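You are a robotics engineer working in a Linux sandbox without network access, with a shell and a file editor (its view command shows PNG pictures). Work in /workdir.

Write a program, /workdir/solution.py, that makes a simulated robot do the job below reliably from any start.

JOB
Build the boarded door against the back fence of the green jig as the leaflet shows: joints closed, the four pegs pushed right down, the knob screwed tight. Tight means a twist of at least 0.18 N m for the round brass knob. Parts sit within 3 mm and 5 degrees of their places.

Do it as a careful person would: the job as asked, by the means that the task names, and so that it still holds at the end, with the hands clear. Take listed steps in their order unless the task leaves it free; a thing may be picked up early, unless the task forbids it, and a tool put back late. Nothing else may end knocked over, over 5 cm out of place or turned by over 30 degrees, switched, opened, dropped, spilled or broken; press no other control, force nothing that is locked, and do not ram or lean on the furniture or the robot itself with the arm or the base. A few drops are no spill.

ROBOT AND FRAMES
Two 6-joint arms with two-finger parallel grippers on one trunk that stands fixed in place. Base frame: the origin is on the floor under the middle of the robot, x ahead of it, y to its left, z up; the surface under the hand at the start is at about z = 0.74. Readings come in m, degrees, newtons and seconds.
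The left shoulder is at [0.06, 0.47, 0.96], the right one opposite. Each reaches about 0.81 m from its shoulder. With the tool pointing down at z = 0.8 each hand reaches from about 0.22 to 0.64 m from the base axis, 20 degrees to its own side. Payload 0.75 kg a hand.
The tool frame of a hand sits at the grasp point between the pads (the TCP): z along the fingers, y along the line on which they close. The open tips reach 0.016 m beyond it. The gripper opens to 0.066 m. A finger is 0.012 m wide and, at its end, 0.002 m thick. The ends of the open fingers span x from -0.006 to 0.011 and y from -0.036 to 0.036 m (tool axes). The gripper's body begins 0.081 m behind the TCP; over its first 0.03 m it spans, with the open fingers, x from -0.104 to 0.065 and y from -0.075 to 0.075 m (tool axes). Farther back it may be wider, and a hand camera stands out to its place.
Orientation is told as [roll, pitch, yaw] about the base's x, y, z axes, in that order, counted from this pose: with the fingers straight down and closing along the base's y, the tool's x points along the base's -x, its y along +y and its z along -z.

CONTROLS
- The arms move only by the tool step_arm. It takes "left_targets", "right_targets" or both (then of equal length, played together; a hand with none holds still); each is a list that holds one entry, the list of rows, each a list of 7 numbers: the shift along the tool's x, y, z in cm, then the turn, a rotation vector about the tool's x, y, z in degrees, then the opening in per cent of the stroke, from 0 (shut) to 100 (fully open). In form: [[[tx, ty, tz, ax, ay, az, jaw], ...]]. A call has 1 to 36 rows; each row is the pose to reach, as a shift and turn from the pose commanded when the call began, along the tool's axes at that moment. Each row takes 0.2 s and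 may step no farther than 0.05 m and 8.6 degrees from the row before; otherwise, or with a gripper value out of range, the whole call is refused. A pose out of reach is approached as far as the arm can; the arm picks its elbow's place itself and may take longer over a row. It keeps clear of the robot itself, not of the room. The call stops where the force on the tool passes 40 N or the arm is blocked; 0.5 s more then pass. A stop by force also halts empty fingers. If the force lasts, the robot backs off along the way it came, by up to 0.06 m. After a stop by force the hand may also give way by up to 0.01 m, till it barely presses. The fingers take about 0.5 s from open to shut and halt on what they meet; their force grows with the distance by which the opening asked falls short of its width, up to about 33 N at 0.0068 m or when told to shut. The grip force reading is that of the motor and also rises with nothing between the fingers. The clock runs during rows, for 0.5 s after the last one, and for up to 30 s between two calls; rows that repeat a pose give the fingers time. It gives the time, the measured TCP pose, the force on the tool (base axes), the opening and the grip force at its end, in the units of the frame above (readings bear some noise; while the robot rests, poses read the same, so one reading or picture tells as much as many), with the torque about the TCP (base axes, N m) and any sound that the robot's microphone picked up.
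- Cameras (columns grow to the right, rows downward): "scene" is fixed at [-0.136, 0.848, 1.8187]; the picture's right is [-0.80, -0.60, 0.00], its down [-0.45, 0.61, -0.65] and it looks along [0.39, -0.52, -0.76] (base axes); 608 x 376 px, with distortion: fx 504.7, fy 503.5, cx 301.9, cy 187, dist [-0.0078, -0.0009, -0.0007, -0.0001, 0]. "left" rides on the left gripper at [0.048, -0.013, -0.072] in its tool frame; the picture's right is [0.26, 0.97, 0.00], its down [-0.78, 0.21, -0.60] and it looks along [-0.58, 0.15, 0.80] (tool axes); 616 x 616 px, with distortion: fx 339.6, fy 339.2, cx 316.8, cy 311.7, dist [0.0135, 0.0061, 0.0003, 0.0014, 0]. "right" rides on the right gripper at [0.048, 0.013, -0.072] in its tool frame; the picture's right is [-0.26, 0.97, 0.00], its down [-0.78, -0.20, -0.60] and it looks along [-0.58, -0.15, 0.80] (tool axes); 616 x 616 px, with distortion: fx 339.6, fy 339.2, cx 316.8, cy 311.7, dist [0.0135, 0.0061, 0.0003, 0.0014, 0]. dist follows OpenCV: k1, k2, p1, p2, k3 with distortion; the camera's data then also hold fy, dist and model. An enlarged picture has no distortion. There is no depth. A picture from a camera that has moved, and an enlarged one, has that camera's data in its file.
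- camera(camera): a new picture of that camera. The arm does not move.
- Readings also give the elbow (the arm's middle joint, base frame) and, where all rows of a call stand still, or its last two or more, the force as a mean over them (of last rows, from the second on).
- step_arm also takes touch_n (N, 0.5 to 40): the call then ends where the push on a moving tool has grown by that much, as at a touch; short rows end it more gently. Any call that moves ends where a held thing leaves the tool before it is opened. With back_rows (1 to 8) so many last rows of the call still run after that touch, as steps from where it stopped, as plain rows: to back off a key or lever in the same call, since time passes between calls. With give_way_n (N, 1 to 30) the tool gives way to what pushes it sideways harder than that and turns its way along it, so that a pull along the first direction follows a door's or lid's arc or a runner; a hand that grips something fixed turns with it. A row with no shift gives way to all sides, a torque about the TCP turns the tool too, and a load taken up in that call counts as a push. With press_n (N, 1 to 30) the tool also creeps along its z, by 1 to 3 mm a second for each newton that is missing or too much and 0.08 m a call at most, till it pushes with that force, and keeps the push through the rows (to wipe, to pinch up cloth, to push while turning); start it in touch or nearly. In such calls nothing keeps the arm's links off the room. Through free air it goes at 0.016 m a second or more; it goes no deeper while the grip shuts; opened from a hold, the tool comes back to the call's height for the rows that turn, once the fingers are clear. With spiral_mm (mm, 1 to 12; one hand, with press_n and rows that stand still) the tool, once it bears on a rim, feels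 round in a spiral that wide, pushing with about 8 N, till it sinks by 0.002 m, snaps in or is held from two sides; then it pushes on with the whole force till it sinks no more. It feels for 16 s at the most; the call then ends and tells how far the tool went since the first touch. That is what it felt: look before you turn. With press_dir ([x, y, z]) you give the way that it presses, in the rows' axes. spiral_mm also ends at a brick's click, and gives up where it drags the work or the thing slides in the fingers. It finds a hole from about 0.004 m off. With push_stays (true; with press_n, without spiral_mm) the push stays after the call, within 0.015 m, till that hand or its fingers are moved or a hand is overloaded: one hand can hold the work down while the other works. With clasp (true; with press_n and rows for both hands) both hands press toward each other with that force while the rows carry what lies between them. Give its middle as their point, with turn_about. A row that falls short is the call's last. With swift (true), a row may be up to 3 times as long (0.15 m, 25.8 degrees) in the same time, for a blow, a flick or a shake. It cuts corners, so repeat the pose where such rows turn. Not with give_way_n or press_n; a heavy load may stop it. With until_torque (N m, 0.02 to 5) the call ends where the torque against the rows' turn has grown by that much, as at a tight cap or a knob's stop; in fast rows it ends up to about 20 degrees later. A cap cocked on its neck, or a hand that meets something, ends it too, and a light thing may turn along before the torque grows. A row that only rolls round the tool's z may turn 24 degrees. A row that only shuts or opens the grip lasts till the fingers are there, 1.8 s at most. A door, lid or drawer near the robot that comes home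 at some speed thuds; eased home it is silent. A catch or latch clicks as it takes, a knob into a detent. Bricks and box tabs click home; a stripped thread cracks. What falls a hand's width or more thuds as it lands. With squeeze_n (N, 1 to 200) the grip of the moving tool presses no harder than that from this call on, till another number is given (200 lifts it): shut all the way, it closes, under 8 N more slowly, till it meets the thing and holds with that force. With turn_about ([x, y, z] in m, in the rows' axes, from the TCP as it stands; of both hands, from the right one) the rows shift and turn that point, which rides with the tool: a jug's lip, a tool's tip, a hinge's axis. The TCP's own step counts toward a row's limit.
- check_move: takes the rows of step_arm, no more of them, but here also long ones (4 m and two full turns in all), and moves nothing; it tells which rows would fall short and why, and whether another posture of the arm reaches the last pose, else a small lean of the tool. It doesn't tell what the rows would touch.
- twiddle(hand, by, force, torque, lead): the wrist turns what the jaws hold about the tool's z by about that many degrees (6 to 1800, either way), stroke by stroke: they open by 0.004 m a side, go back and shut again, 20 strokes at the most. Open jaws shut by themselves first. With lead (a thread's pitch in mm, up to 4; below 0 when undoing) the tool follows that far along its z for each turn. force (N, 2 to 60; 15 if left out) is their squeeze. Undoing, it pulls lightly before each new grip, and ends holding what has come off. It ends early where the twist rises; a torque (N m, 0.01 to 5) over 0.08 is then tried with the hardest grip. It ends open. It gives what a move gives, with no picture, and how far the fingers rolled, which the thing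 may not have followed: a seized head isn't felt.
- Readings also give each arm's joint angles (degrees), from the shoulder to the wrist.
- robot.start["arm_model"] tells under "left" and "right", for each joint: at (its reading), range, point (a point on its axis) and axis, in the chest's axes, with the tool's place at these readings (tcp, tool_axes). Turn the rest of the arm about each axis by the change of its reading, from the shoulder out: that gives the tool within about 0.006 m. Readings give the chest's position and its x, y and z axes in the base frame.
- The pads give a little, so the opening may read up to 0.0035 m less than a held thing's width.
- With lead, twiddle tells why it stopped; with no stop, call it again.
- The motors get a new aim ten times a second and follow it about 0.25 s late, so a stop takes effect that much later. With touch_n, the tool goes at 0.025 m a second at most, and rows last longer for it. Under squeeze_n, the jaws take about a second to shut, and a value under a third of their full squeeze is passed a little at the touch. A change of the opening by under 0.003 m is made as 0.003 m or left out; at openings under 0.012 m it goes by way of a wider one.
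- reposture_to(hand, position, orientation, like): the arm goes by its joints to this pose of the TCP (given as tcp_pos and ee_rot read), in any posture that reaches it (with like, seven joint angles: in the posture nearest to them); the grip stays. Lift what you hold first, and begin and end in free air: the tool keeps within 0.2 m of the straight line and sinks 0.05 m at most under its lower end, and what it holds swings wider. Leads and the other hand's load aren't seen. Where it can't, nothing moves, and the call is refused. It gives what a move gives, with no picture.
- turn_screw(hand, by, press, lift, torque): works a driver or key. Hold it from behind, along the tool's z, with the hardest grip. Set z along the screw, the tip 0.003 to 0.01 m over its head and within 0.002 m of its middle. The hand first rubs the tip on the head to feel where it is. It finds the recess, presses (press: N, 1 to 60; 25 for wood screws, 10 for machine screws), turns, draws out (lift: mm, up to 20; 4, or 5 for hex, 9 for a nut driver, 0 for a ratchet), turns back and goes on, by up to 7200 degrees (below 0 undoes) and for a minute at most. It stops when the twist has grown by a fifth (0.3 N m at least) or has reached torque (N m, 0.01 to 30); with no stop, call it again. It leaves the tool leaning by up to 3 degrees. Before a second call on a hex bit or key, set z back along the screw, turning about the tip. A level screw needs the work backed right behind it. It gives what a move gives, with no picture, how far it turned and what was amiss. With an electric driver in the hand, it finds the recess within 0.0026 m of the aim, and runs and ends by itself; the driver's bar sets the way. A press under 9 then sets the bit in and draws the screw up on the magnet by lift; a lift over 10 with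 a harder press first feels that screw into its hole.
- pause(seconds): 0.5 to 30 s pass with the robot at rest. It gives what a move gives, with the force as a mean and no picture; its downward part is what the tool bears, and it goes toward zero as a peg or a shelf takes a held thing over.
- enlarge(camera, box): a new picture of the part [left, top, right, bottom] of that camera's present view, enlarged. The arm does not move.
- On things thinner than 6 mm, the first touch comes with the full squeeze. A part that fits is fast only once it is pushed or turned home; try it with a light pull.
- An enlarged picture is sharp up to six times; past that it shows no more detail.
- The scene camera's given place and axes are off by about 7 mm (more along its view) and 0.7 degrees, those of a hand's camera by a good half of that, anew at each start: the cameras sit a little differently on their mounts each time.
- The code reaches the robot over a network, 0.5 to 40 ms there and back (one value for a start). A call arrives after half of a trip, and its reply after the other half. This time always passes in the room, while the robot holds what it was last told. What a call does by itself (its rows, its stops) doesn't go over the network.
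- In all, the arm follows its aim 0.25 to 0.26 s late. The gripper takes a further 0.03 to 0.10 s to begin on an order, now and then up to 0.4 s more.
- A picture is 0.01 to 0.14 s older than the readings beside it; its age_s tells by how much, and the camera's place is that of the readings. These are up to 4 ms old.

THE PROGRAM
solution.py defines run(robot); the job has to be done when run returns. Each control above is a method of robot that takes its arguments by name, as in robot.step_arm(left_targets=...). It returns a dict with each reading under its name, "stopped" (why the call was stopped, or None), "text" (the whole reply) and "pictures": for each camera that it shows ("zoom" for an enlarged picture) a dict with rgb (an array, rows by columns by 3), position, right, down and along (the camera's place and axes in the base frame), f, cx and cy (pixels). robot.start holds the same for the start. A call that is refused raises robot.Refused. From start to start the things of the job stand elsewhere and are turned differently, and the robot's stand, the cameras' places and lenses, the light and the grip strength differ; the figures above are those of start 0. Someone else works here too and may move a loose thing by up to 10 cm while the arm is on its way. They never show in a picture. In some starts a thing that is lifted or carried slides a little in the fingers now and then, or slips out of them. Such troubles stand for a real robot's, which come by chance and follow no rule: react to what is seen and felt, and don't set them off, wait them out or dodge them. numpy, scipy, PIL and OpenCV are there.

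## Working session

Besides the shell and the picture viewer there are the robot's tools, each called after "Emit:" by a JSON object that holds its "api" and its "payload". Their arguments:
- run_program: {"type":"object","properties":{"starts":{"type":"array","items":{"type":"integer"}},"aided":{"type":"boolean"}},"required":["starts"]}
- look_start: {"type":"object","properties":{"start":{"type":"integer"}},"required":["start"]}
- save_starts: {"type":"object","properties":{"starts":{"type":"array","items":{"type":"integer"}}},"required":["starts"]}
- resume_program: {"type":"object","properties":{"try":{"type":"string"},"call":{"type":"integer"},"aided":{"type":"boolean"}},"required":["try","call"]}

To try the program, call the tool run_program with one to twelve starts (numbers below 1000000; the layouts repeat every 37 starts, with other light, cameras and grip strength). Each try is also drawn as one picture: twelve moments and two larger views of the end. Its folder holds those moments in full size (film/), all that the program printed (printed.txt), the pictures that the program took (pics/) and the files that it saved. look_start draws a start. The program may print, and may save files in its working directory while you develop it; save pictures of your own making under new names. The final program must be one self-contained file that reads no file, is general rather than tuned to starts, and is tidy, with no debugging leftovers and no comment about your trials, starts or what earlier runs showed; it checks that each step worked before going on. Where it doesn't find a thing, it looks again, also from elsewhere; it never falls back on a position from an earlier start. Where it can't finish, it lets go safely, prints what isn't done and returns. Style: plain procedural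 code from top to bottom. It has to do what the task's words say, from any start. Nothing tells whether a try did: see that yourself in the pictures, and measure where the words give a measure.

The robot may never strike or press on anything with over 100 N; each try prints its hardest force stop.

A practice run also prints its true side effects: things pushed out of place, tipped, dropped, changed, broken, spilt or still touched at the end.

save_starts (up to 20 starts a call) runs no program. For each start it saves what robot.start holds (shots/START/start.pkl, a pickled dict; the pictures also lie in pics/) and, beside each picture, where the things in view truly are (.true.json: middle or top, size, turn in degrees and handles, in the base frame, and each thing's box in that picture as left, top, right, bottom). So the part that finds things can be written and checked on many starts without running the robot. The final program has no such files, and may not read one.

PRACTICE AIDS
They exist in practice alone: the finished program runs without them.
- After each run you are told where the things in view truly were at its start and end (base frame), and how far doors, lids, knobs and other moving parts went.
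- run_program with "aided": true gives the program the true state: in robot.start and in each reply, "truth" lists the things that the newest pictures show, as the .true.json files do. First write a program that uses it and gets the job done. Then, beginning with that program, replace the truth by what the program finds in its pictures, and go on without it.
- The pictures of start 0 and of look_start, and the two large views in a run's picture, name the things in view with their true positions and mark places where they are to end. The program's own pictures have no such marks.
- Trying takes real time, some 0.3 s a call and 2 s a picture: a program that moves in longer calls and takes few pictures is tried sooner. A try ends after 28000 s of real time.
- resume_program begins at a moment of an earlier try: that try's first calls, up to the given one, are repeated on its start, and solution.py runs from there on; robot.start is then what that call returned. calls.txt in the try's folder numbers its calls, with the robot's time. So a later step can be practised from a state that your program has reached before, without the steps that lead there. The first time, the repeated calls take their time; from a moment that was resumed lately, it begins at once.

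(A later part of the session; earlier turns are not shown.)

```bash
cd /workdir; cat src/70_bars.py; ls src dev; cat mk
```

```text
# ----------------------------------------------------------- picking things up

OPENINGS = [(0, 58 * MM), (0.2, 53 * MM), (0.6, 49 * MM), (1.2, 46 * MM)]


def plan_grip(name, grips, routes):
    """Costs, hands, grips and openings that suit a bar's place, each with its best route."""
    world, pose, options = obstacles([name]), pose_of(name), []
    for hand in HANDS:
        for cost, grip in grips:
            if strain(hand, pose @ grip) == np.inf:
                continue
            here, opening = min((trouble_at(hand, pose @ grip, opening, world, 3.5 * MM) + extra, opening)
                                for extra, opening in OPENINGS)
            there, route = min((sum(trouble_at(hand, place @ grip, OPENINGS[-1][1], world)
                                    for place in route), i) for i, route in enumerate(routes))
            cramped = gaps(apply(pose @ grip, finger_points(opening)), world).min() < 1.5 * MM
            options.append((cost + here + there + 5 * cramped, hand, grip, opening, route))
    return options


def bar_grips(name):
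    """Grips to carry a bar with: near its middle, leaning along it, and either way round."""
    best = 48 * SIDE[name.split()[0]] if 'rail' in name else 0
    return [(((along - best) / 35) ** 2 + (lean / 35) ** 2,
             tool_at(np.array([along, 0, 6.5 + abs(lean) / 20]) * MM, yaw, lean * DEG))
            for along in ([best] if best else range(-45, 46, 15))
            for lean in range(-35, 36, 7) for yaw in (0, np.pi)]


def drag_grips(name):
    """Grips that will do to drag a bar: anywhere along it, shallow, or tilted across it."""
    reach, _, top = SHAPES[name]['solids'][0]['corners'].max(0) / MM - [12, 0, 0]
    holds = [(0, 0, 7), (0.5, 0, top - 5.5)]
    holds += [(extra, side * roll, height) for extra, roll, height in ((1, 12, 8.2), (1.3, 12, 10.5), (1.6, 17, 10.4))
              for side in (-1, 1) if height + 0.36 * roll < top - 1]
    return [((along / 150) ** 2 + (lean / 45) ** 2 + extra,
             tool_at(np.array([along, 0, height + abs(lean) / 14 * bool(roll)]) * MM, yaw, lean * DEG, roll * DEG))
            for along in (0, *np.outer([15, 30, 44, (44 + reach) / 2, reach], [1, -1]).ravel())
            for lean in range(-48, 49, 12) for yaw in (0, np.pi) for extra, roll, height in holds]


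def firm(grip):
    """Whether a grip is deep enough, and near enough to a bar's middle, to lift it."""
    along, _, height = apply(grip, TIP) / MM
    return abs(along) < 50 and height < 12.5


def width_in(hand, name):
    """A thing's size along the line on which the fingers close."""
    return SHAPES[name]['size'][np.abs(tool_pose(hand)[:3, 1] @ pose_of(name)[:3, :3]).argmax()]


def close_on(hand, name):
    """Shut the jaws on a thing, and make sure that they stop at its width, or at a bar's diagonal."""
    set_jaws(hand, 0)
    call('pause', seconds=0.5)
    askew = name in BARS and np.abs(tool_pose(hand)[:3, 1] @ pose_of(name)[:3, :3]).max() < 0.96
    if not -4.5 * MM < arms[hand]['opening'] - width_in(hand, name) < (3 + 5 * askew) * MM:
        raise Trouble('the fingers missed the ' + name)
    pose = inverse(tool_pose(hand)) @ pose_of(name)
    pose[1, 3] -= apply(pose, SHAPES[name]['size'][2] * (0.5 if name in BARS else 0.7) * UP)[1]
    anchor(name, tool_pose(hand) @ pose, spread(1.2, 1.5), hand)
    things[name]['taken_from'] = pose_of(name)


def see_in_hand(view, name):
    """Measure a held thing, allowing for its having slid in the fingers."""
    doubts = [spread(0.2, 0.3), spread(2, 4), spread(np.array([SHAPES[name]['size'][0] * 50 + 3, 4, 4]), 10)]
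    if not track_best(view, name, [(None, doubt) for doubt in doubts]):
        raise Trouble('the %s is not seen in the hand' % name)


def let_go(hand, name, opening, doubt):
    pose = pose_of(name)
    set_jaws(hand, opening)
    anchor(name, pose, doubt)


# ------------------------------------------------------------------- the bars
# For each: its place and yaws in the jig, the x from which it comes in, the x at
# which it is set down before its joint, and how far the hand can slide it.

BARS = {
    'plain stile': dict(x=-20, y=0, yaws=[90], start=-172, down=-105, held=-37),
    'left rail': dict(x=-100, y=110, yaws=[180], start=-165, down=-135, held=-100),
    'right rail': dict(x=-100, y=-110, yaws=[0], start=-165, down=-135, held=-100),
    'first pale board': dict(x=-60, y=0, yaws=[90, -90], start=-216, down=-186, held=-77),
    'dark board': dict(x=-100, y=0, yaws=[90, -90], start=-216, down=-186, held=-117),
    'last pale board': dict(x=-140, y=0, yaws=[90, -90], start=-216, down=-186, held=-157),
    'studded stile': dict(x=-180, y=0, yaws=[-90], start=-226, down=-218, held=-196),
}
AHEAD = np.array([1.0, 0.0, 0.0])


def built_before(name):
    return list(BARS)[:list(BARS).index(name)]


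def lane(name):
    """The y in the jig at which a bar meets those that are already there."""
    if name == 'plain stile':
        return 0.0
    if 'rail' in name:
        return BARS[name]['y'] + jig_place('plain stile')[1]
    return (jig_place('left rail', (60, 0, 0))[1] + jig_place('right rail', (-60, 0, 0))[1]) / 2


def reach_for(hand, name, grip, opening):
    """Check from above that a bar is still there, and bring the fingers down to it."""
    across = (pose_of(name) @ grip)[:3, 1]
    above = unit(UP - across[2] * across)
    travel(hand, shifted(pose_of(name) @ grip, 45 * MM * above))
    set_jaws(hand, opening)
    view = look(hand)
    track_others(view, name)
    if not track_loose(view, name):
        raise Trouble('the %s is not there' % name)
    go(hand, shifted(pose_of(name) @ grip, 20 * MM * above), 1.2 * MM)
    go(hand, pose_of(name) @ grip, 2 * MM, 12 * MM)


def grip_bar(hand, name, grip, opening):
    reach_for(hand, name, grip, opening)
    close_on(hand, name)


def has_room(name, places, world):
    """Whether a bar is clear of the other things at all these places, or no nearer to them than now."""
    outline = SHAPES[name]['points'][SHAPES[name]['points'][:, 2] == 0] + 6 * MM * UP
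    least = min(gaps(apply(pose_of(name), outline), world).min() - 0.5 * MM, 5 * MM)
    return all(gaps(apply(place, outline), world).min() > least for place in places)


def plan_shift(hand, name, grip, routes):
    """A cost and a place where a bar has room and is in easy reach: a free drag away, or on the jig's plate."""
    world, pose, options = obstacles([name]), pose_of(name), []
    beside = MM * np.array([(x, y, 8) for x in (-48, 0, 48) for y in (-30, 30)])
    next_grips = [(taker, other) for taker in HANDS for cost, other in bar_grips(name)[::3]
                  if cost + min(sum(strain(taker, place @ other) for place in route) for route in routes) < 2.5]

    def dragged(move):
        pivot = (pose @ grip)[:3, 3]
        return frame(pivot + [*move[:2], 0], rz(move[2])) @ frame(-pivot) @ pose

    moves = RANDOM.normal(size=(3000, 3)) * [0.1, 0.1, 35 * DEG] * RANDOM.uniform(0.05, 1.1, (3000, 1))
    places = [(np.linalg.norm(move * [10, 10, 1]), dragged(move), move) for move in moves]
    if routes[0] and firm(grip):
        places += [(3 + (grip[0, 3] / 0.04) ** 2, in_jig(x, y, 0, yaw), None)
                   for x, y, yaw in RANDOM.uniform([-200, -70, -180], [-100, 70, 180], (600, 3))]
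    for cost, place, move in places:
        x, y, _ = (place - pose_of('jig'))[:3, 3]
        effort = strain(hand, place @ grip)
        if x > -0.27 and abs(y) < max(0.48, abs(jig_place(name)[1]) * MM) and effort < 1.5:
            cost += 8 - gaps(apply(place, beside), world).min() / MM + 2 * effort * (move is None)
            cost += 3 * min([strain(taker, place @ other) for taker, other in next_grips]
                            + [15 * np.linalg.norm(place[:3, 3] - SHOULDER[hand])])
            options.append((cost, place, move))
    for cost, place, move in sorted(options, key=lambda option: option[0]):
        way = [place] if move is None else [dragged(share * move) for share in np.linspace(1, 0, 25)]
        if has_room(name, way, world) and all(trouble_at(hand, step @ grip, 44 * MM, world, 0) < 4 for step in way):
            return cost, place
    return np.inf, None


def plan_rake(name):
    """The hand, its hold behind a bar's far edge, the pull, and the place that the bar should come to."""
    world, pose, options = obstacles([name]), pose_of(name), []
    half, _, top = SHAPES[name]['solids'][0]['corners'].max(0)
    hand = min(HANDS, key=lambda hand: np.linalg.norm(pose[:3, 3] - SHOULDER[hand]))
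    x, y, _ = apply(inverse(pose), SHOULDER[hand])
    side, outward = -np.sign(y), np.arctan2(-y, -x)

    def pulled(along, length):
        slide = (SHAPES[name]['size'][0] / 4) ** 2
        share = -side * length / (along ** 2 + slide)
        return pose @ frame([0, share * slide, 0], rz(share * along))

    for along in np.linspace(-1, 1, 6) * (half - 10 * MM):
        lengths = np.arange(10, 90, 10) * MM
        free = [length for count, length in enumerate(lengths, 1)
                if has_room(name, [pulled(along, step) for step in lengths[:count]], world)]
        for _ in range(700 * bool(free)):
            bearing, lean, spin = RANDOM.triangular([-25, 15, -120], [0, 48, 0], [25, 54, 120]) * DEG
            depth = RANDOM.uniform(1.5, 5)
            axes = rz(outward + bearing) @ ry(-lean) @ rz(spin) @ DOWN
            tips = finger_points(0, np.linspace(0, 0.6, 25)) @ axes.T
            lift = top - depth * MM - tips[:, 2].min()
            low = tips[tips[:, 2] + lift < top]
            nose = low[np.argmin(side * low[:, 1])]
            hold = frame([along - nose[0], side * 21 * MM - nose[1], lift], axes)
            length = RANDOM.choice(free)
            pull = -side * length * pose[:3, 1]
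            cost = sum(trouble_at(hand, shifted(pose @ hold, share * pull), 0, world) for share in (0, 0.5, 1))
            options.append((cost + 9 - 70 * length - 0.6 * depth, hand, hold, pull, pulled(along, length)))
    return cheapest(options, 'reach the ' + name)


def rake(name):
    """Pull a bar nearer with shut fingertips, when it lies too far off for any grip."""
    hand, hold, pull, place = plan_rake(name)
    reach_for(hand, name, hold, 0)
    glide(hand, pose_of(name) @ hold, MM, -2 * UP)
    glide(hand, shifted(pose_of(name) @ hold, pull), 4 * MM, unit(pull) - 2 * UP)
    note('raked', hold[:3, 3] / MM, np.arccos(-hold[2, 2]) / DEG, pull / MM, place[:3, 3] / MM, heading(place) / DEG)
    anchor(name, place, lying(5, 5))
    go(hand, raised(tool_pose(hand), 35 * MM), pace=12 * MM)
    find_again(name)


def make_room(name, routes):
    """Bring a bar that lies hard against something, or far off, to a better place."""
    options = sorted((option for option in plan_grip(name, drag_grips(name), [[]]) if option[0] < 20),
                     key=lambda option: option[0])
    options = options[:1] + [option for option in options if firm(option[2]) and not firm(options[0][2])][:1]
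    plans = [(*plan_shift(hand, name, grip, routes), cost, hand, grip, opening)
             for cost, hand, grip, opening, _ in options]
    if all(plan[1] is None for plan in plans):
        return rake(name)
    _, place, _, hand, grip, opening = min(plans, key=lambda plan: plan[0] + plan[2])
    note('drag', hand, grip[:3, 3] / MM, opening / MM, (place - pose_of(name))[:3, 3] / MM)
    grip_bar(hand, name, grip, opening)
    ground = PLATE if place[2, 3] > TABLE + 6 * MM else TABLE
    if ground == PLATE:
        glide(hand, raised(tool_pose(hand), 55 * MM), 8 * MM)
        see_in_hand(look(hand), name)
        travel(hand, holding_at(hand, name, raised(place, 15 * MM)))
        see_in_hand(look(hand), name)
    glide(hand, holding_at(hand, name, raised(place, 1.2 * MM)), 6 * MM)
    let_go(hand, name, 56 * MM, lying(3, 3))
    lay_flat(name, ground, lying(3, 3))
    go(hand, raised(tool_pose(hand), 35 * MM), pace=12 * MM)
    find_again(name)


def neighbours(name):
    """The bars on the table that lie within a finger's thickness of this one."""
    points = apply(pose_of(name), SHAPES[name]['points'])
    return [other for other in BARS if other != name and pose_of(other)[2, 3] < TABLE + 3 * MM
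            and gaps(points[points[:, 2] > TABLE + 8 * MM], obstacles(things.keys() - {other})).min() < 7 * MM]


def lay_over(name):
    """Take a rolled bar by its width, its diagonal or its thickness, and let it tip flat onto the jig's plate."""
    side, (_, width, thickness) = np.sign(pose_of(name)[2, 1]), SHAPES[name]['size']
    grips = [(cost, frame(thickness / 2 * UP, rx(-side * turn)) @ raised(grip, -depth * MM))
             for turn, depth in ((0, 10), (np.arctan2(thickness, width), 11), (np.pi / 2, 0))
             for cost, grip in bar_grips(name)]
    edge = frame([0, -side * width / 2, 0])
    places = [(in_jig(-228, y, 0, yaw), edge @ frame(axes=rx(side * roll * DEG)) @ inverse(edge))
              for y in (-40, 0, 40) for yaw in (90, -90) for roll in (0, 25, 47)]
    options = plan_grip(name, grips, [[flat @ tip] for flat, tip in places])
    if neighbours(name) and all(option[0] > 6 for option in options):
        make_room(neighbours(name)[0], [[]])
        return find(name)
    hand, grip, opening, route = cheapest(options, 'lay the %s over' % name)
    flat, tip = places[route]
    grip_bar(hand, name, grip, opening)
    travel(hand, holding_at(hand, name, raised(flat @ tip, 15 * MM)))
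    see_in_hand(look(hand), name)
    glide(hand, holding_at(hand, name, flat @ tip), 4 * MM)
    set_jaws(hand, arms[hand]['opening'] + 18 * MM)
    anchor(name, flat, lying(5, 3))
    glide(hand, tool_pose(hand) @ frame(-45 * MM * UP), 6 * MM)
    find(name)


def take_bar(name):
    """Grip a bar so that it can be brought into its lane; gives the hand and the yaw for that."""
    bar = BARS[name]
    for shifts in range(6):
        routes = [[in_jig(x, lane(name), 0, yaw) for x in (bar['start'], bar['down'] + 19)]
                  for yaw in bar['yaws']]
        options = plan_grip(name, bar_grips(name), routes)
        note('grip', name, min([option[0] for option in options], default=99.0))
        if any(option[0] < 6 for option in options) or shifts == 5:
            break
        if abs(pose_of(name)[2, 1]) > 0.25:
            lay_over(name)
        elif pose_of(name)[2, 3] < TABLE + 5 * MM:
            make_room(name, routes)
        else:
            break
    hand, grip, opening, route = cheapest(options, 'take the ' + name)
    grip_bar(hand, name, grip, opening)
    return hand, bar['yaws'][route]


def holding_at(hand, name, place):
    """The tool's pose that brings a held thing to that place."""
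    return place @ inverse(pose_of(name)) @ tool_pose(hand)


def skew_of(name):
    """By how many degrees a bar is turned from the way it belongs, and that yaw."""
    return min(((wrap(heading(pose_of(name)) - heading(in_jig(0, 0, 0, yaw))) / DEG, yaw)
                for yaw in BARS[name]['yaws']), key=lambda pair: abs(pair[0]))


def engaged(name):
    """Whether a bar lies in its lane and has entered its joint."""
    x, y, z = jig_place(name)
    return x > BARS[name]['down'] + 12 and abs(y - lane(name)) < 6 and abs(z) < 3 and abs(skew_of(name)[0]) < 9


def in_lane(hand, name, x, aside=0.0, z=-1.0, skew=0.0):
    """The tool's pose that brings a held bar to that x in its lane."""
    return holding_at(hand, name, in_jig(x, lane(name) + aside, z, skew_of(name)[1] + skew))


def draw_out(hand, name):
    """Free a held bar that is caught in its lane; a wedged board is turned on until it is loose."""
    (x, y, z), skew = jig_place(name), skew_of(name)[0]
    if BARS[name]['down'] < x < 0 and abs(y - lane(name)) < 15 and abs(z) < 3 and abs(skew) < 30:
        wedged = 'board' in name and abs(skew) > 9
        glide(hand, in_lane(hand, name, x - 40, 0, 0, 38 * np.sign(skew)) if wedged
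              else in_lane(hand, name, BARS[name]['down'] - 3, z=0), 4 * MM)


def feed(hand, name):
    """Carry a held bar along its lane, just over the plate; if it catches, back off and try beside."""
    bar = BARS[name]
    for aside in (0, 2, -2, 0):
        go(hand, in_lane(hand, name, bar['start'], aside, z=4), 1.2 * MM, 8 * MM)
        for x in np.arange(bar['down'], bar['start'], -15)[::-1]:
            glide(hand, in_lane(hand, name, x, aside, z=3), 6 * MM)
            note('feed', x, jig_place(name) - [x, lane(name), 0], skew_of(name)[0], arms[hand]['force'])
            if jig_place(name)[0] < x - 6:
                break
        else:
            return
    raise Trouble('the %s catches in its lane' % name)


def lay_in_lane(hand, name, yaw):
    """Set a held bar down before its joint, and take it again lying flat."""
    bar, fixed = BARS[name], ['jig'] + built_before(name)
    for height in (24, 12):
        travel(hand, holding_at(hand, name, in_jig(bar['start'], lane(name), height, yaw)), 3 * MM)
        view = look(hand)
        track(view, fixed)
        see_in_hand(view, name)
    feed(hand, name)
    glide(hand, in_lane(hand, name, bar['down'], z=0.5), 3 * MM)
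    let_go(hand, name, 46 * MM, lying(1.5, 1))
    lay_flat(name, PLATE, lying(1.5, 1))
    track(look(hand), fixed + [name])
    close_on(hand, name)
    note('down', jig_place(name) - [0, lane(name), 0])


def enter(hand, name):
    """Bring a held bar through the mouth of its joint; says whether it went in.

    A board goes in with one end first, and bears on that rail while the other end follows."""
    down = BARS[name]['down']
    for side, wider in ((1, 0), (-1, 0), (1, 1.3), (-1, 1.3), (1, 2.6)):
        side *= SIDE[hand]
        stages = ([(-3.5, 1.5 + wider, 5), (7, 1.5 + wider, 5), (7.5, -3 - wider, 5), (19, -2.5, 0)]
                  if 'board' in name else [(1, 0.7 + wider, 0), (19, 0.7 + wider, 0)])
        for ahead, aside, skew in stages:
            glide(hand, in_lane(hand, name, down + ahead, side * aside, skew=side * skew), 3 * MM,
                  (ahead > 10) * AHEAD)
            note('enter', side, wider, jig_place(name) - [0, lane(name), 0], skew_of(name)[0], arms[hand]['force'])
        if jig_place(name)[0] > down + 14:
            return True
        glide(hand, in_lane(hand, name, down), 3 * MM)
    return False


def slide_in(hand, name):
    """Slide a held bar into its joint as far as the hand can go, and let go."""
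    bar, moving = BARS[name], enter(hand, name)
    deepest = max([x for x in np.arange(bar['held'], bar['down'], -5)
                   if strain(hand, in_lane(hand, name, x)) < 1.2], default=bar['down'])
    while moving and jig_place(name)[0] < deepest - 2.5:
        x = jig_place(name)[0]
        glide(hand, in_lane(hand, name, min(deepest, x + 32)), 5 * MM, AHEAD)
        note('stroke', jig_place(name) - [0, lane(name), 0], arms[hand]['force'])
        moving = jig_place(name)[0] > x + 0.7 * min(deepest - x, 32)
    if 'rail' in name and engaged(name):
        glide(hand, in_lane(hand, name, jig_place(name)[0] + 2), MM, 10 * AHEAD)
    glide(hand, in_lane(hand, name, jig_place(name)[0], 2 * np.sign(bar['y'])), MM)
    let_go(hand, name, 47 * MM, lying(1.5, 1))
    lay_flat(name, PLATE, lying(2, 1))
    go(hand, raised(tool_pose(hand), 35 * MM))


def plan_push(name, start, end, top, square):
    """The hand, opening and poses for a push; two spread fingertips keep a bar square."""
    world, options = obstacles([name]), []
    for hand in HANDS:
        for count in range(400):
            opening = 62 * MM * (square and count < 100)
            axes = (rz(heading(pose_of('jig'))) @ ry(RANDOM.uniform(-42, 42) * DEG) @ rz(count * np.pi) @ DOWN
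                    if opening else random_axes(42 * DEG))
            tips = finger_points(opening, np.linspace(0, 0.8, 17)) @ axes.T
            lift = 6.5 * MM - tips[:, 2].min()
            low = tips[tips[:, 2] + lift < top * MM]
            nose = low[low[:, 0] > low[:, 0].max() - MM].mean(0) * [1, not opening, 0]
            poses = [frame(in_jig(x, start[1])[:3, 3] + lift * UP - nose, axes)
                     for x in (start[0] - 8, end)]
            cost = trouble_at(hand, poses[0], opening, world) + strain(hand, poses[1])
            cost += 2 * axes[0, 1] ** 2 + ((axes[0, 2] - 0.3) / 0.4) ** 2 + 5 * (square and not opening)
            cost += 2 * axes[1, 2] ** 2 + 0.3 * distance_to(hand, poses[0])
            options.append((cost, hand, opening, *poses))
    return cheapest(options, 'push the ' + name)


def push(name, start, end, top, squeeze, square=False):
    """Push a bar at a point of its near face, in jig millimetres; gives how far it fell short."""
    hand, opening, behind, home = plan_push(name, start, end, top, square)
    travel(hand, raised(behind, 25 * MM))
    set_jaws(hand, opening)
    go(hand, behind, 2 * MM, 12 * MM)
    short = home[0, 3] - tool_pose(hand)[0, 3]
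    for rest in np.arange(short - 30 * MM, -35 * MM, -25 * MM).clip(-1.5 * MM):
        glide(hand, shifted(home, -rest * AHEAD), 6 * MM, AHEAD)
        short = home[0, 3] - tool_pose(hand)[0, 3]
        note('push', hand, opening / MM, (tool_pose(hand)[:3, 3] - home[:3, 3]) / MM, arms[hand]['force'])
        if rest < 0 or short > rest + 9 * MM:
            break
    if squeeze and short < 6 * MM:
        glide(hand, shifted(home, (3 * MM - short) * AHEAD), MM, squeeze * AHEAD)
        note('squeeze', hand, (tool_pose(hand)[:3, 3] - home[:3, 3]) / MM, arms[hand]['force'])
        short = home[0, 3] - tool_pose(hand)[0, 3]
    glide(hand, shifted(tool_pose(hand), -8 * MM * AHEAD), 4 * MM)
    go(hand, raised(tool_pose(hand), 30 * MM), 4 * MM)
    if squeeze and short < -10 * MM:
        raise Trouble('the fingers did not meet the ' + name)
    return short / MM


def track_in_jig(view, name):
    """Track a bar that may have shifted in its lane; a fit beyond its place is a false one."""
    before = pose_of(name)
    if track_loose(view, name) and jig_place(name)[0] < BARS[name]['x'] + 2.5:
        return True
    anchor(name, before, lying(2, 1))
    return False


def covers_plate(view, name):
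    """Whether a view shows something else than the green plate where a bar should be."""
    top = SHAPES[name]['size'] * [(x, y, 1) for x in np.linspace(-0.3, 0.3, 9) for y in (-0.2, 0.2)]
    return colour_at([view], 'green', apply(pose_of(name), top)).mean() < 0


def inspect(name):
    """Measure a bar that is in the jig, together with those that are there before it."""
    names = built_before(name) + [name]
    for other in names:
        loosen(other, lying(1, 0.5))
    for _ in range(4):
        view = look_at(corners_of(*names), 0.26)
        seen = track(view, ['jig'] + names, 0.7)
        seen += [other for other in names if other not in seen and track_in_jig(view, other)]
        if name in seen and covers_plate(view, name):
            return
    raise Trouble('the %s is not where it was put' % name)


def shortfalls(name):
    """How far from home a cross bar is 70 mm to the left and to the right of its middle."""
    places = np.array([jig_place(name, (along, 0, 0)) for along in (-70, 70)])
    return BARS[name]['x'] - places[np.argsort(-places[:, 1]), 0]


def seat_bar(name):
    """Push a cross bar home: at its middle while it is square, else at the end that lags."""
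    bar, top = BARS[name], SHAPES[name]['size'][2] / MM
    for _ in range(8):
        short = shortfalls(name)
        if short.max() < 1.5:
            return
        if not engaged(name):
            break
        side = np.sign(short[0] - short[1]) * (np.ptp(short) > min(6, short.min() + 1))
        behind, goal = (short.max(), max(0, short.min() - 3)) if side else (short.mean() + np.ptp(short) / 4, 0)
        left = goal + max(0, push(name, (bar['x'] - 20 - behind, lane(name) + 70 * side),
                                  bar['x'] - 20 - goal, top, 0 if goal > 2 else 12, not side))
        short = np.array([short[0] if side < 0 else left, short[1] if side > 0 else left])
        anchor(name, in_jig(bar['x'] - short.mean(), lane(name), 0,
                            skew_of(name)[1] + (short[0] - short[1]) / 140 / DEG), lying(2, 1.5))
        inspect(name)
        note('seat', side, behind, goal, left, '->', shortfalls(name))
    raise Trouble('the %s does not go home' % name)


def seat_rail(name):
    """Push a rail home by its free tenon."""
    for _ in range(4):
        x, y, _ = jig_place(name)
        note('rail', x - jig_place('plain stile')[0], y - lane(name))
        if x > BARS[name]['x'] - 1.5:
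            return
        if not engaged(name):
            break
        left = push(name, (x - 90, y), BARS[name]['x'] - 90, 13, 12)
        anchor(name, in_jig(BARS[name]['x'] - max(0, left), y, 0, skew_of(name)[1]), lying(2, 1.5))
        inspect(name)
    raise Trouble('the %s does not go home' % name)


def fit_bar(name):
    if not engaged(name):
        hand, yaw = take_bar(name)
        draw_out(hand, name)
        lay_in_lane(hand, name, yaw)
        slide_in(hand, name)
    inspect(name)
    (seat_rail if 'rail' in name else seat_bar)(name)


dev:
a2.py
a3.py
a4.py
a5.py
a6.py
a7.py
a8.py
b1.py
ba.pkl
base0.py
c1.py
c10.py
c11.py
c2.py
c3.py
c4.py
c5.py
c6.py
c7.py
c8.py
c9.py
e1.py
e2.py
e3.py
e4.py
fitdim.py
g1.py
g2.py
g3.py
g4.py
g5.py
h1.py
h2.py
h3.py
h4.py
h5.py
h6.py
h7.py
j1.py
j2.py
j3.py
jigs.pkl
k1.py
k2.py
kin0.py
l2.py
l3.py
l4.py
last.py
lay.py
layouts.pkl
lib.py
lint.py
m1.py
m2.py
m3.py
m4.py
m5.py
m6.py
n1.py
n2.py
n3.py
n4.py
n5.py
pp.py
sd.py
sheet.py
t1.py
t2.py
t3.py
t4.py
t5.py
t6.py
t7.py
t8.py
v1.py
vis0.py
wrap.py
x1.py
x2.py
x3.py
x4.py
x5.py
x6.py
x7.py
x8.py
x9.py
y1.py
y2.py
z1.py
z2.py
z3.py
z4.py

src:
10_geom.py
20_shapes.py
30_filter.py
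40_vision.py
50_motion.py
55_plan.py
60_search.py
65_survey.py
70_bars.py
80_round.py
90_job.py
#!/bin/sh
cd /workdir; cat src/*.py dev/wrap.py dev/$1.py > solution.py; python3 -m py_compile solution.py
```

```bash
cd /workdir; cat src/50_motion.py src/55_plan.py; cat dev/z4.py; ls runs/048_start33 runs/048_start33/film
```

```text
# -------------------------------------------------------------------- motion
# A joint comes to rest off its aim, by its sag and, against the way it last
# went, by its friction.  Aims allow for that, and each move improves the figures.

JOINT_SLACK = np.array([0.04, 0.04, 0.06, 0.1, 0.1, 0.25]) * DEG
STIFFNESS = np.array([72, 200, 200, 60, 100, 12])
GLANCE = ('hand', 'q', 'focal', 'centre', 'clear', 'green', 'dark', 'wood', 'pale', 'brass', 'warm')
link, glances, bumps = {}, [], []


def call(control, **arguments):
    """Use one of the robot's controls and take in its readings."""
    try:
        reply = getattr(link['robot'], control)(**arguments)
    except link['robot'].Refused as refusal:
        raise Trouble('%s was refused: %s' % (control, refusal)) from None
    for hand in HANDS:
        if hand + '_ee_rot' in reply:
            arms[hand].update(q=joints(hand, read_pose(reply, hand)),
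                              opening=reply[hand + '_opening'],
                              force=np.array(reply[hand + '_contact_force']),
                              moment=np.array(reply[hand + '_moment']))
    return reply


def lag(hand, q, ways):
    """How far from their aims the joints rest after going these ways (0: still)."""
    pose = forward(hand, q)
    out = np.hypot(*(pose[:2, 3] - SHOULDER[hand][:2]))
    lean = pose[:2, 2] @ [np.cos(q[0]), np.sin(q[0])]
    sag = np.array([0, 2.35 * out, 0.55, 0, 0.5 * lean, 0]) * DEG
    friction = np.array([0.28, 1.5 * out, 0.48, 0.13, 0.2, 0.36]) * DEG
    learnt = arms[hand]['learnt']
    return sag + learnt[0] - ways * (friction + learnt[1])


def bend(hand, q, force):
    """How far the joints give under that force at the tool."""
    moves = [forward(hand, q + step)[:3, 3] - forward(hand, q)[:3, 3] for step in 1e-6 * np.eye(6)]
    return np.dot(moves, force) / 1e-6 / STIFFNESS


def play(hand, steps):
    """Play rows of shifts and turns from the present aim."""
    arm = arms[hand]
    targets = [[*map(float, step / spread(10, 1)), float(100 * arm['jaw'] / STROKE)] for step in steps]
    stopped = call('step_arm', squeeze_n=arm['squeeze'], **{hand + '_targets': [targets]})['stopped']
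    if stopped:
        arm['aim'] = arm['q']
        raise Trouble('the %s arm stopped: %s' % (hand, stopped))


def send(hand, aims):
    """Play a list of joint aims."""
    poses = [forward(hand, q) for q in [arms[hand]['aim']] + aims]
    rows = poses[:1]
    for start, end in zip(poses, poses[1:]):
        step = untwist(inverse(start) @ end)
        count = 1 + int(max(np.linalg.norm(step[:3]) / 0.048, np.linalg.norm(step[3:]) / (8.3 * DEG)))
        rows += [start @ twist(step * k / count) for k in range(1, count + 1)]
    for first in range(0, len(rows) - 1, 20):
        play(hand, [untwist(inverse(rows[first]) @ pose) for pose in rows[first + 1:first + 21]])
    arms[hand]['aim'] = aims[-1]


def roll_to(hand, angle, pace=22 * DEG):
    """Turn the wrist's last joint alone."""
    arm = arms[hand]
    turn = angle - arm['aim'][5]
    count = 1 + int(abs(turn) / pace)
    play(hand, [np.r_[np.zeros(5), turn * k / count] for k in range(1, count + 1)])
    arm['aim'] = np.r_[arm['aim'][:5], angle]


def eased(length, pace):
    """Shares of a way of that length, in steps that start softly and end slowly."""
    steps = [min(0.7 * MM, length)]
    while sum(steps) < length:
        steps.insert(0, min(2.3 * steps[0], pace, 0.6 * (length - sum(steps)) + 0.3 * pace))
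    return np.cumsum(steps) / sum(steps)


def way_to(hand, goal, last, pace, level=1.0, detour=lambda pose, share: pose):
    """Readings along a line to a true pose and its readings; at full level a held thing does not tip."""
    first, start, path = arms[hand]['q'], tool_pose(hand), []
    length = max(np.linalg.norm(goal[:3, 3] - start[:3, 3]), 0.25 * np.abs(last - first).max())
    for share in eased(length + 1e-6, pace):
        q = first + share * (last - first)
        axes, between = tool_pose(hand, q)[:3, :3], start + share * (goal - start)
        upright = unit(axes @ between[2, :3])
        axes = turn_between(upright, unit(upright + level * (UP - upright))) @ axes
        path.append(q + wrap(readings_for(hand, detour(frame(between[:3, 3], axes), share)) - q))
    return path


def follow(hand, path, force=np.zeros(3)):
    """Lead the joints along a path of readings, allowing for their lag and a load."""
    arm, aims = arms[hand], []
    arm['ways'], turned_at = np.zeros(6), arm['q']
    arm['learnt'] *= np.exp(-np.abs(path[-1] - arm['q'])[:3].max() / (30 * DEG))
    for i, q in enumerate(path):
        going = np.abs(q - turned_at) > JOINT_SLACK
        arm['ways'] = np.where(going, np.sign(q - turned_at), arm['ways'])
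        turned_at = np.where(going, q, turned_at)
        load = bend(hand, q, force) * min(1, (i + 1) / min(3, len(path)))
        aims.append(np.clip(q - lag(hand, q, arm['ways']) + load, -JOINT_END, JOINT_END))
    send(hand, aims)


def glide(hand, goal, pace, force=np.zeros(3)):
    """Move the tool in a straight line, ready to push with that force."""
    nearest = arms[hand]['q'] + wrap(readings_for(hand, goal) - arms[hand]['q'])
    follow(hand, way_to(hand, goal, nearest, pace), force)


def learn(hand):
    """Improve the sag and friction of those joints that have just moved freely."""
    arm = arms[hand]
    miss = arm['q'] - arm['aim'] - lag(hand, arm['q'], arm['ways'])
    if np.abs(miss).max() < 2 * DEG:
        arm['learnt'] += miss.clip(-DEG, DEG) * [0.3 * arm['ways'] ** 2, -0.12 * arm['ways']]


def off_by(hand, pose):
    """How far the tool is from a pose, a degree counting as a millimetre."""
    miss = untwist(inverse(pose) @ tool_pose(hand))
    return max(np.linalg.norm(miss[:3]), np.linalg.norm(miss[3:]) / DEG * MM)


def go(hand, goal, within=1.0, pace=35 * MM):
    """Move the tool through free air until it is that near a pose, asking less with each try."""
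    for count in range(6):
        glide(hand, goal, pace)
        if off_by(hand, goal) > 8 * MM and np.linalg.norm(arms[hand]['force']) > 18:
            bumps.append(tool_pose(hand)[:2, 3])
            raise Trouble('something is in the way of the %s hand' % hand)
        learn(hand)
        if off_by(hand, goal) < within * (1 + 0.2 * count):
            break


def set_jaws(hand, opening):
    if abs(opening - arms[hand]['jaw']) > 0.5 * MM:
        arms[hand]['jaw'] = opening
        send(hand, [arms[hand]['aim']] * 2)


def rest_pose(hand):
    return frame([0.30, 0.46 * SIDE[hand], 1.0], DOWN)


def wake(hand):
    """Bring an arm to rest by its joints, which also tells where it is aimed."""
    pose = rest_pose(hand)
    call('reposture_to', hand=hand, position=list(map(float, pose[:3, 3])), orientation=[0, 0, 0])
    arms[hand].update(aim=joints(hand, pose), learnt=np.zeros((2, 6)), squeeze=200)


def look(hand):
    picture = call('camera', camera=hand)['pictures'][hand]
    let_flex(hand)
    view = make_view(hand, picture)
    if view['opening'] > 60 * MM:
        fit_fingers(view)
        arms[hand]['window'] = {key: view[key] for key in ('clear', 'focal', 'centre')}
    glances[:] = glances[-59:] + [{key: view[key] for key in GLANCE}]
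    return view


# ------------------------------------------------------------------ planning

CRUISING = TABLE + 64 * MM
TIP = np.array([3.5, 0, 16]) * MM
BODY = MM * np.array(
    [(x, y, z) for z, count in ((-81, 13), (-135, 6))
     for x in np.linspace(-104, 65, count + 1) for y in np.linspace(-75, 75, count)]
    + [(x, y, -62) for x in (32, 45, 58, 70) for y in range(-30, 31, 12)])
# Until the leaflet is found, the hands keep out of this room behind the jig.
LEAFLET_ROOM = dict(normals=np.array([(-0.891, 0, 0.454), (0, 1, 0), (0, -1, 0), UP]),
                    offsets=np.array([-35, 360, 360, 260]) * MM)
PLATFORM = prism(rect(-500, 190, -900, 900), 0, 835)
TABLE_TOP = dict(normals=UP[None], offsets=np.array([TABLE]))


def tool_at(tip, yaw, lean, roll=0.0):
    """The tool's pose with the middle of its fingertips at that point."""
    axes = rz(yaw) @ rx(roll) @ ry(lean) @ DOWN
    return frame(tip - axes @ TIP, axes)


def random_axes(most_tilt):
    bearing, yaw = RANDOM.uniform(-np.pi, np.pi, 2)
    return rz(bearing) @ ry(most_tilt * RANDOM.random() ** 0.7) @ rz(yaw) @ DOWN


def finger_points(opening, shares=(0, 0.1, 0.2, 0.3, 0.4, 0.55, 0.75, 1, 1.3, 1.7)):
    return np.vstack([finger(opening, side, share) for share in shares for side in (-1, 1)])


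def obstacles(ignore=()):
    """The faces of all that stands about, and where each solid's faces begin."""
    solids = [(TABLE_TOP, frame()), (PLATFORM, frame())]
    if 'jig' in things and 'leaflet' not in things:
        solids.append((LEAFLET_ROOM, pose_of('jig')))
    solids += [(solid, pose_of(name)) for name in things for solid in SHAPES[name]['solids']
               if name not in ignore and not things[name]['held_by']]
    normals = [solid['normals'] @ pose[:3, :3].T for solid, pose in solids]
    offsets = [solid['offsets'] + n @ pose[:3, 3] for (solid, pose), n in zip(solids, normals)]
    return np.vstack(normals), np.concatenate(offsets), np.cumsum([0] + [*map(len, offsets)])[:-1]


def gaps(points, world):
    """How far each point is from the nearest obstacle."""
    normals, offsets, firsts = world
    return np.maximum.reduceat(points @ normals.T - offsets, firsts, axis=1).min(1)


def strain(hand, pose):
    """A cost that grows toward the ends of the joints' ranges; a straight wrist needs more room to roll."""
    q = readings_for(hand, pose)
    room = np.minimum(q - JOINT_LOW, JOINT_HIGH - q)
    room[5] -= 5 * DEG * (1 / max(np.sin(q[4]), 0.2) - 1)
    return np.exp(-room / (9 * DEG)).sum() if room.min() > 0 else np.inf


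def in_reach(hand, pose):
    """The pose, leant outward by a few degrees where the arm would be too straight to be steady."""
    outward = unit((pose[:3, 3] - SHOULDER[hand]) * [1, 1, 0])
    for lean in np.arange(14) * DEG:
        leant = frame(pose[:3, 3], turn_between(-UP, np.sin(lean) * outward - np.cos(lean) * UP) @ pose[:3, :3])
        if readings_for(hand, leant)[2] > JOINT_LOW[2] + 13 * DEG * (lean < 4.5 * DEG):
            break
    return leant


def trouble_at(hand, pose, opening, world, room=2 * MM):
    """The cost of a pose: the arm's strain, the hand's lack of room, and earlier bumps there."""
    cost = strain(hand, pose) + 2 * sum(np.linalg.norm(pose[:2, 3] - bump) < 12 * MM for bump in bumps)
    if cost < np.inf:
        fingers = gaps(apply(pose, finger_points(opening)), world).min()
        body = gaps(apply(pose, BODY), world).min()
        cost += 0.4 * (max(0, room - fingers) + max(0, 7 * MM - body)) / MM
        cost += 0.15 * max(0, 15 * MM + room - body) / MM
    return cost


def cheapest(options, what):
    """The option with the least cost, which comes first in each."""
    best = min(options, key=lambda option: option[0], default=[np.inf])
    if best[0] > 20:
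        raise Trouble('no way to ' + what)
    return best[1:]


def distance_to(hand, pose):
    return np.abs(readings_for(hand, pose) - arms[hand]['q']) @ [1, 1, 1, 0.5, 0.5, 0.3]


def raised(pose, height):
    return shifted(pose, height * UP)


def held_by(hand):
    return [name for name in things if things[name]['held_by'] == hand]


def points_on(hand):
    """Points on a hand and on what it holds, in the tool's axes."""
    points = [finger_points(arms[hand]['opening'], (0, 0.5, 1)), BODY]
    for name in held_by(hand):
        box = [(x, y, z) for x in np.linspace(-0.5, 0.5, 9) for y in (-0.5, 0.5) for z in (0, 1)]
        points.append(apply(inverse(tool_pose(hand)) @ pose_of(name), box * SHAPES[name]['size']))
    return np.vstack(points)


def cruise(hand, goal):
    """Take the tool over the things until it is above a pose.

    A load could roll or turn over if it fell, so it is carried slowly, and close over what lies below."""
    points, world, loaded = points_on(hand), obstacles(), bool(held_by(hand))
    tops = relief(1) if loaded else np.full(CELLS.shape[:2], CRUISING, np.float32)
    pace = 14 if loaded else 35
    if BARS.keys() & held_by(hand):
        tops, pace = tops.clip(PLATE) + 4 * MM, 20
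    floor = np.max([grown(tops, 12 + 5 * k) + (14 - 10 * k) * MM for k in range(1 + 4 * loaded)], 0)

    def lifted(pose, dip=0.0):
        low = apply(pose, points)
        return raised(pose, max(-dip, (height_in(floor, low).clip(max=CRUISING) - low[:, 2]).max()))

    if off_by(hand, lifted(tool_pose(hand))) > 5 * MM:
        go(hand, lifted(tool_pose(hand)))
    options, end, dip = [], lifted(goal), loaded * 0.7 * np.linalg.norm((goal - tool_pose(hand))[:2, 3])
    for level, bow in ((1, 0), (1, 0.04), (1, 0.1), (0.6, 0), (0.6, 0.05), (0, 0), (0, 0.06)):
        inward = bow * unit((SHOULDER[hand] - goal[:3, 3]) * [1, 1, 0])
        path = way_to(hand, end, readings_for(hand, end), pace * MM, level, lambda pose, share: lifted(
            shifted(pose, np.sin(np.pi * share) * inward), dip * min(share, 1 - share)))
        beyond = max(np.max([JOINT_LOW - path, path - JOINT_HIGH]) - 3 * DEG, 0)
        gap = min(gaps(apply(tool_pose(hand, q), points), world).min() for q in path)
        options.append((beyond / DEG + 0.3 * max(0, 12 * MM - gap) / MM + 2 * (1 - level) + 5 * bow, path))
        if options[-1][0] < 0.6:
            break
    follow(hand, min(options, key=lambda option: option[0])[1])
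    learn(hand)


def travel(hand, goal, within=4 * MM):
    """Take the tool to a pose, with the other arm at rest."""
    other = HANDS[hand == 'left']
    if off_by(other, rest_pose(other)) > 0.08:
        cruise(other, rest_pose(other))
    if off_by(hand, goal) > 0.02:
        cruise(hand, goal)
    if off_by(hand, goal) > within:
        go(hand, goal, within)


def viewpoints(hands, points, distance, steep, bearing):
    """Hands and poses, with their costs, from which the camera shows these points."""
    world, middle, options = obstacles(), points.mean(0), []
    before = np.reshape([camera_of(glance)[:3, 3] for glance in glances[-3:]], (-1, 3))
    for hand in hands:
        arm, eye = arms[hand], mount(hand)
        for _ in range(700):
            axes = random_axes(50 * DEG)
            ray = axes @ eye[:3, :3] @ unit(np.r_[RANDOM.normal([0, 0.15], 0.15), 1])
            pose = frame(middle - distance * RANDOM.uniform(0.9, 1.2) * ray - axes @ eye[:3, 3], axes)
            cost = trouble_at(hand, pose, STROKE, world, 25 * MM)
            if cost == np.inf:
                continue
            cost += 0.3 * max(0, CRUISING - apply(pose, finger_points(STROKE, [0]))[:, 2].min()) / MM
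            seen = apply(inverse(pose @ eye), points)
            cost += 5 * (1 - lookup(arm['window']['clear'], project(arm['window'], seen)).mean())
            cost += ((np.arcsin(-ray[2]) - steep) / (22 * DEG)) ** 2 + 0.25 * distance_to(hand, pose)
            cost += 0.8 * np.exp(-((before - (pose @ eye)[:3, 3]) ** 2).sum(1) / (0.4 * distance) ** 2).sum()
            if bearing is not None:
                cost += 2 * (1 + np.cos(np.arctan2(ray[1], ray[0]) - bearing))
            options.append((cost, hand, pose))
    return [option for option in options if option[0] < 20]


def look_at(points, distance, steep=70 * DEG, bearing=None, hands=HANDS):
    """A picture of these points, from that far, that steeply and from that side."""
    hand, pose = cheapest(viewpoints(hands, np.array(points), distance, steep, bearing)
                          or viewpoints(hands, np.array(points), distance + 0.15, steep, bearing), 'look there')
    travel(hand, pose, 0.02)
    set_jaws(hand, STROKE)
    return look(hand)


def corners_of(*names):
    return np.vstack([apply(pose_of(name), solid['corners'])
                      for name in names for solid in SHAPES[name]['solids']])



def tilt_report(tag, hand, name):
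    v = look(hand); track(v, ['jig'])
    try: see_in_hand(v, name)
    except Trouble as t: print(t)
    P = pose_of(name); rel = inverse(tool_pose(hand)) @ P
    tr = [t for t in DEV['seen'] or [] if t['name'] == name]
    print(tag, 'pos', P[:3, 3] / MM, 'pitch %.1f roll %.1f' % (np.arcsin(P[2, 0]) / DEG, np.arcsin(P[2, 1]) / DEG), 'open %.1f' % (arms[hand]['opening'] / MM), [(t['centre'], t['tilt']) for t in tr], 'F', arms[hand]['force'])
def truth_of(name):
    c = pose_of(name)[:2, 3]; t = min(DEV['seen'], key=lambda t: np.linalg.norm(c - t['centre'][:2])); return t['centre'], t['yaw'], t['tilt']
def run(robot):
    resume(robot, '044_start33/cp_survey.pkl'); DEV['limit'] = 129 + 260
    try:
        fit_bar('plain stile'); print('plain stile in', jig_place('plain stile'), DEV['calls']); checkpoint('plain')
        name = 'studded stile'; place = frame([0.69, -0.55, TABLE], rz(95 * DEG))
        grips = [(c, g) for c, g in drag_grips(name) if firm(g)]
        hand, grip, opening, _ = cheapest(plan_grip(name, grips, [[place]]), 'move')
        grip_bar(hand, name, grip, opening); glide(hand, raised(tool_pose(hand), 45 * MM), 8 * MM); see_in_hand(look(hand), name)
        travel(hand, raised(place @ grip, 15 * MM)); glide(hand, raised(place @ grip, 1.2 * MM), 6 * MM)
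        let_go(hand, name, 56 * MM, lying(3, 3)); anchor(name, place, lying(4, 4)); go(hand, raised(tool_pose(hand), 35 * MM), pace=12 * MM); find_again(name)
        print('placed', truth_of(name))
        P = pose_of(name); a = tool_at(P[:3, 3] + [-0.03, 0, 0.010], -10 * DEG, -44 * DEG); b = shifted(a, [0.072, 0, 0]); W = obstacles([name])
        print(trouble_at(hand, a, STROKE, W), trouble_at(hand, b, STROKE, W)); cheapest([(trouble_at(hand, a, STROKE, W) + trouble_at(hand, b, STROKE, W), 0)], 'push out')
        travel(hand, raised(a, 40 * MM)); go(hand, a, 2 * MM, 8 * MM); glide(hand, b, 4 * MM, AHEAD); glide(hand, shifted(b, [-0.02, 0, 0.03]), 6 * MM)
        anchor(name, shifted(P, [0.06, 0, 0]), lying(5, 5)); find_again(name); print('pushed', truth_of(name), DEV['calls']); checkpoint('far')
        for k in range(4):
            routes = [[in_jig(x, 0, 0, -90) for x in (-226, -199)]]
            if any(o[0] < 6 for o in plan_grip(name, bar_grips(name), routes)): print('can take it'); break
            make_room(name, routes); print('moved', truth_of(name), DEV['calls'])
    except Trouble as t: print(t)
runs/048_start33:
calls.txt
film
film.png
look0135.pkl
o0135.jpg
pics
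printed.txt
sends.pkl
solution.py
trace.txt

runs/048_start33/film:
00_396s.png
01_396s.png
02_396s.png
03_417s.png
04_417s.png
05_417s.png
06_417s.png
07_417s.png
08_417s.png
09_427s.png
10_427s.png
11_427s.png
```

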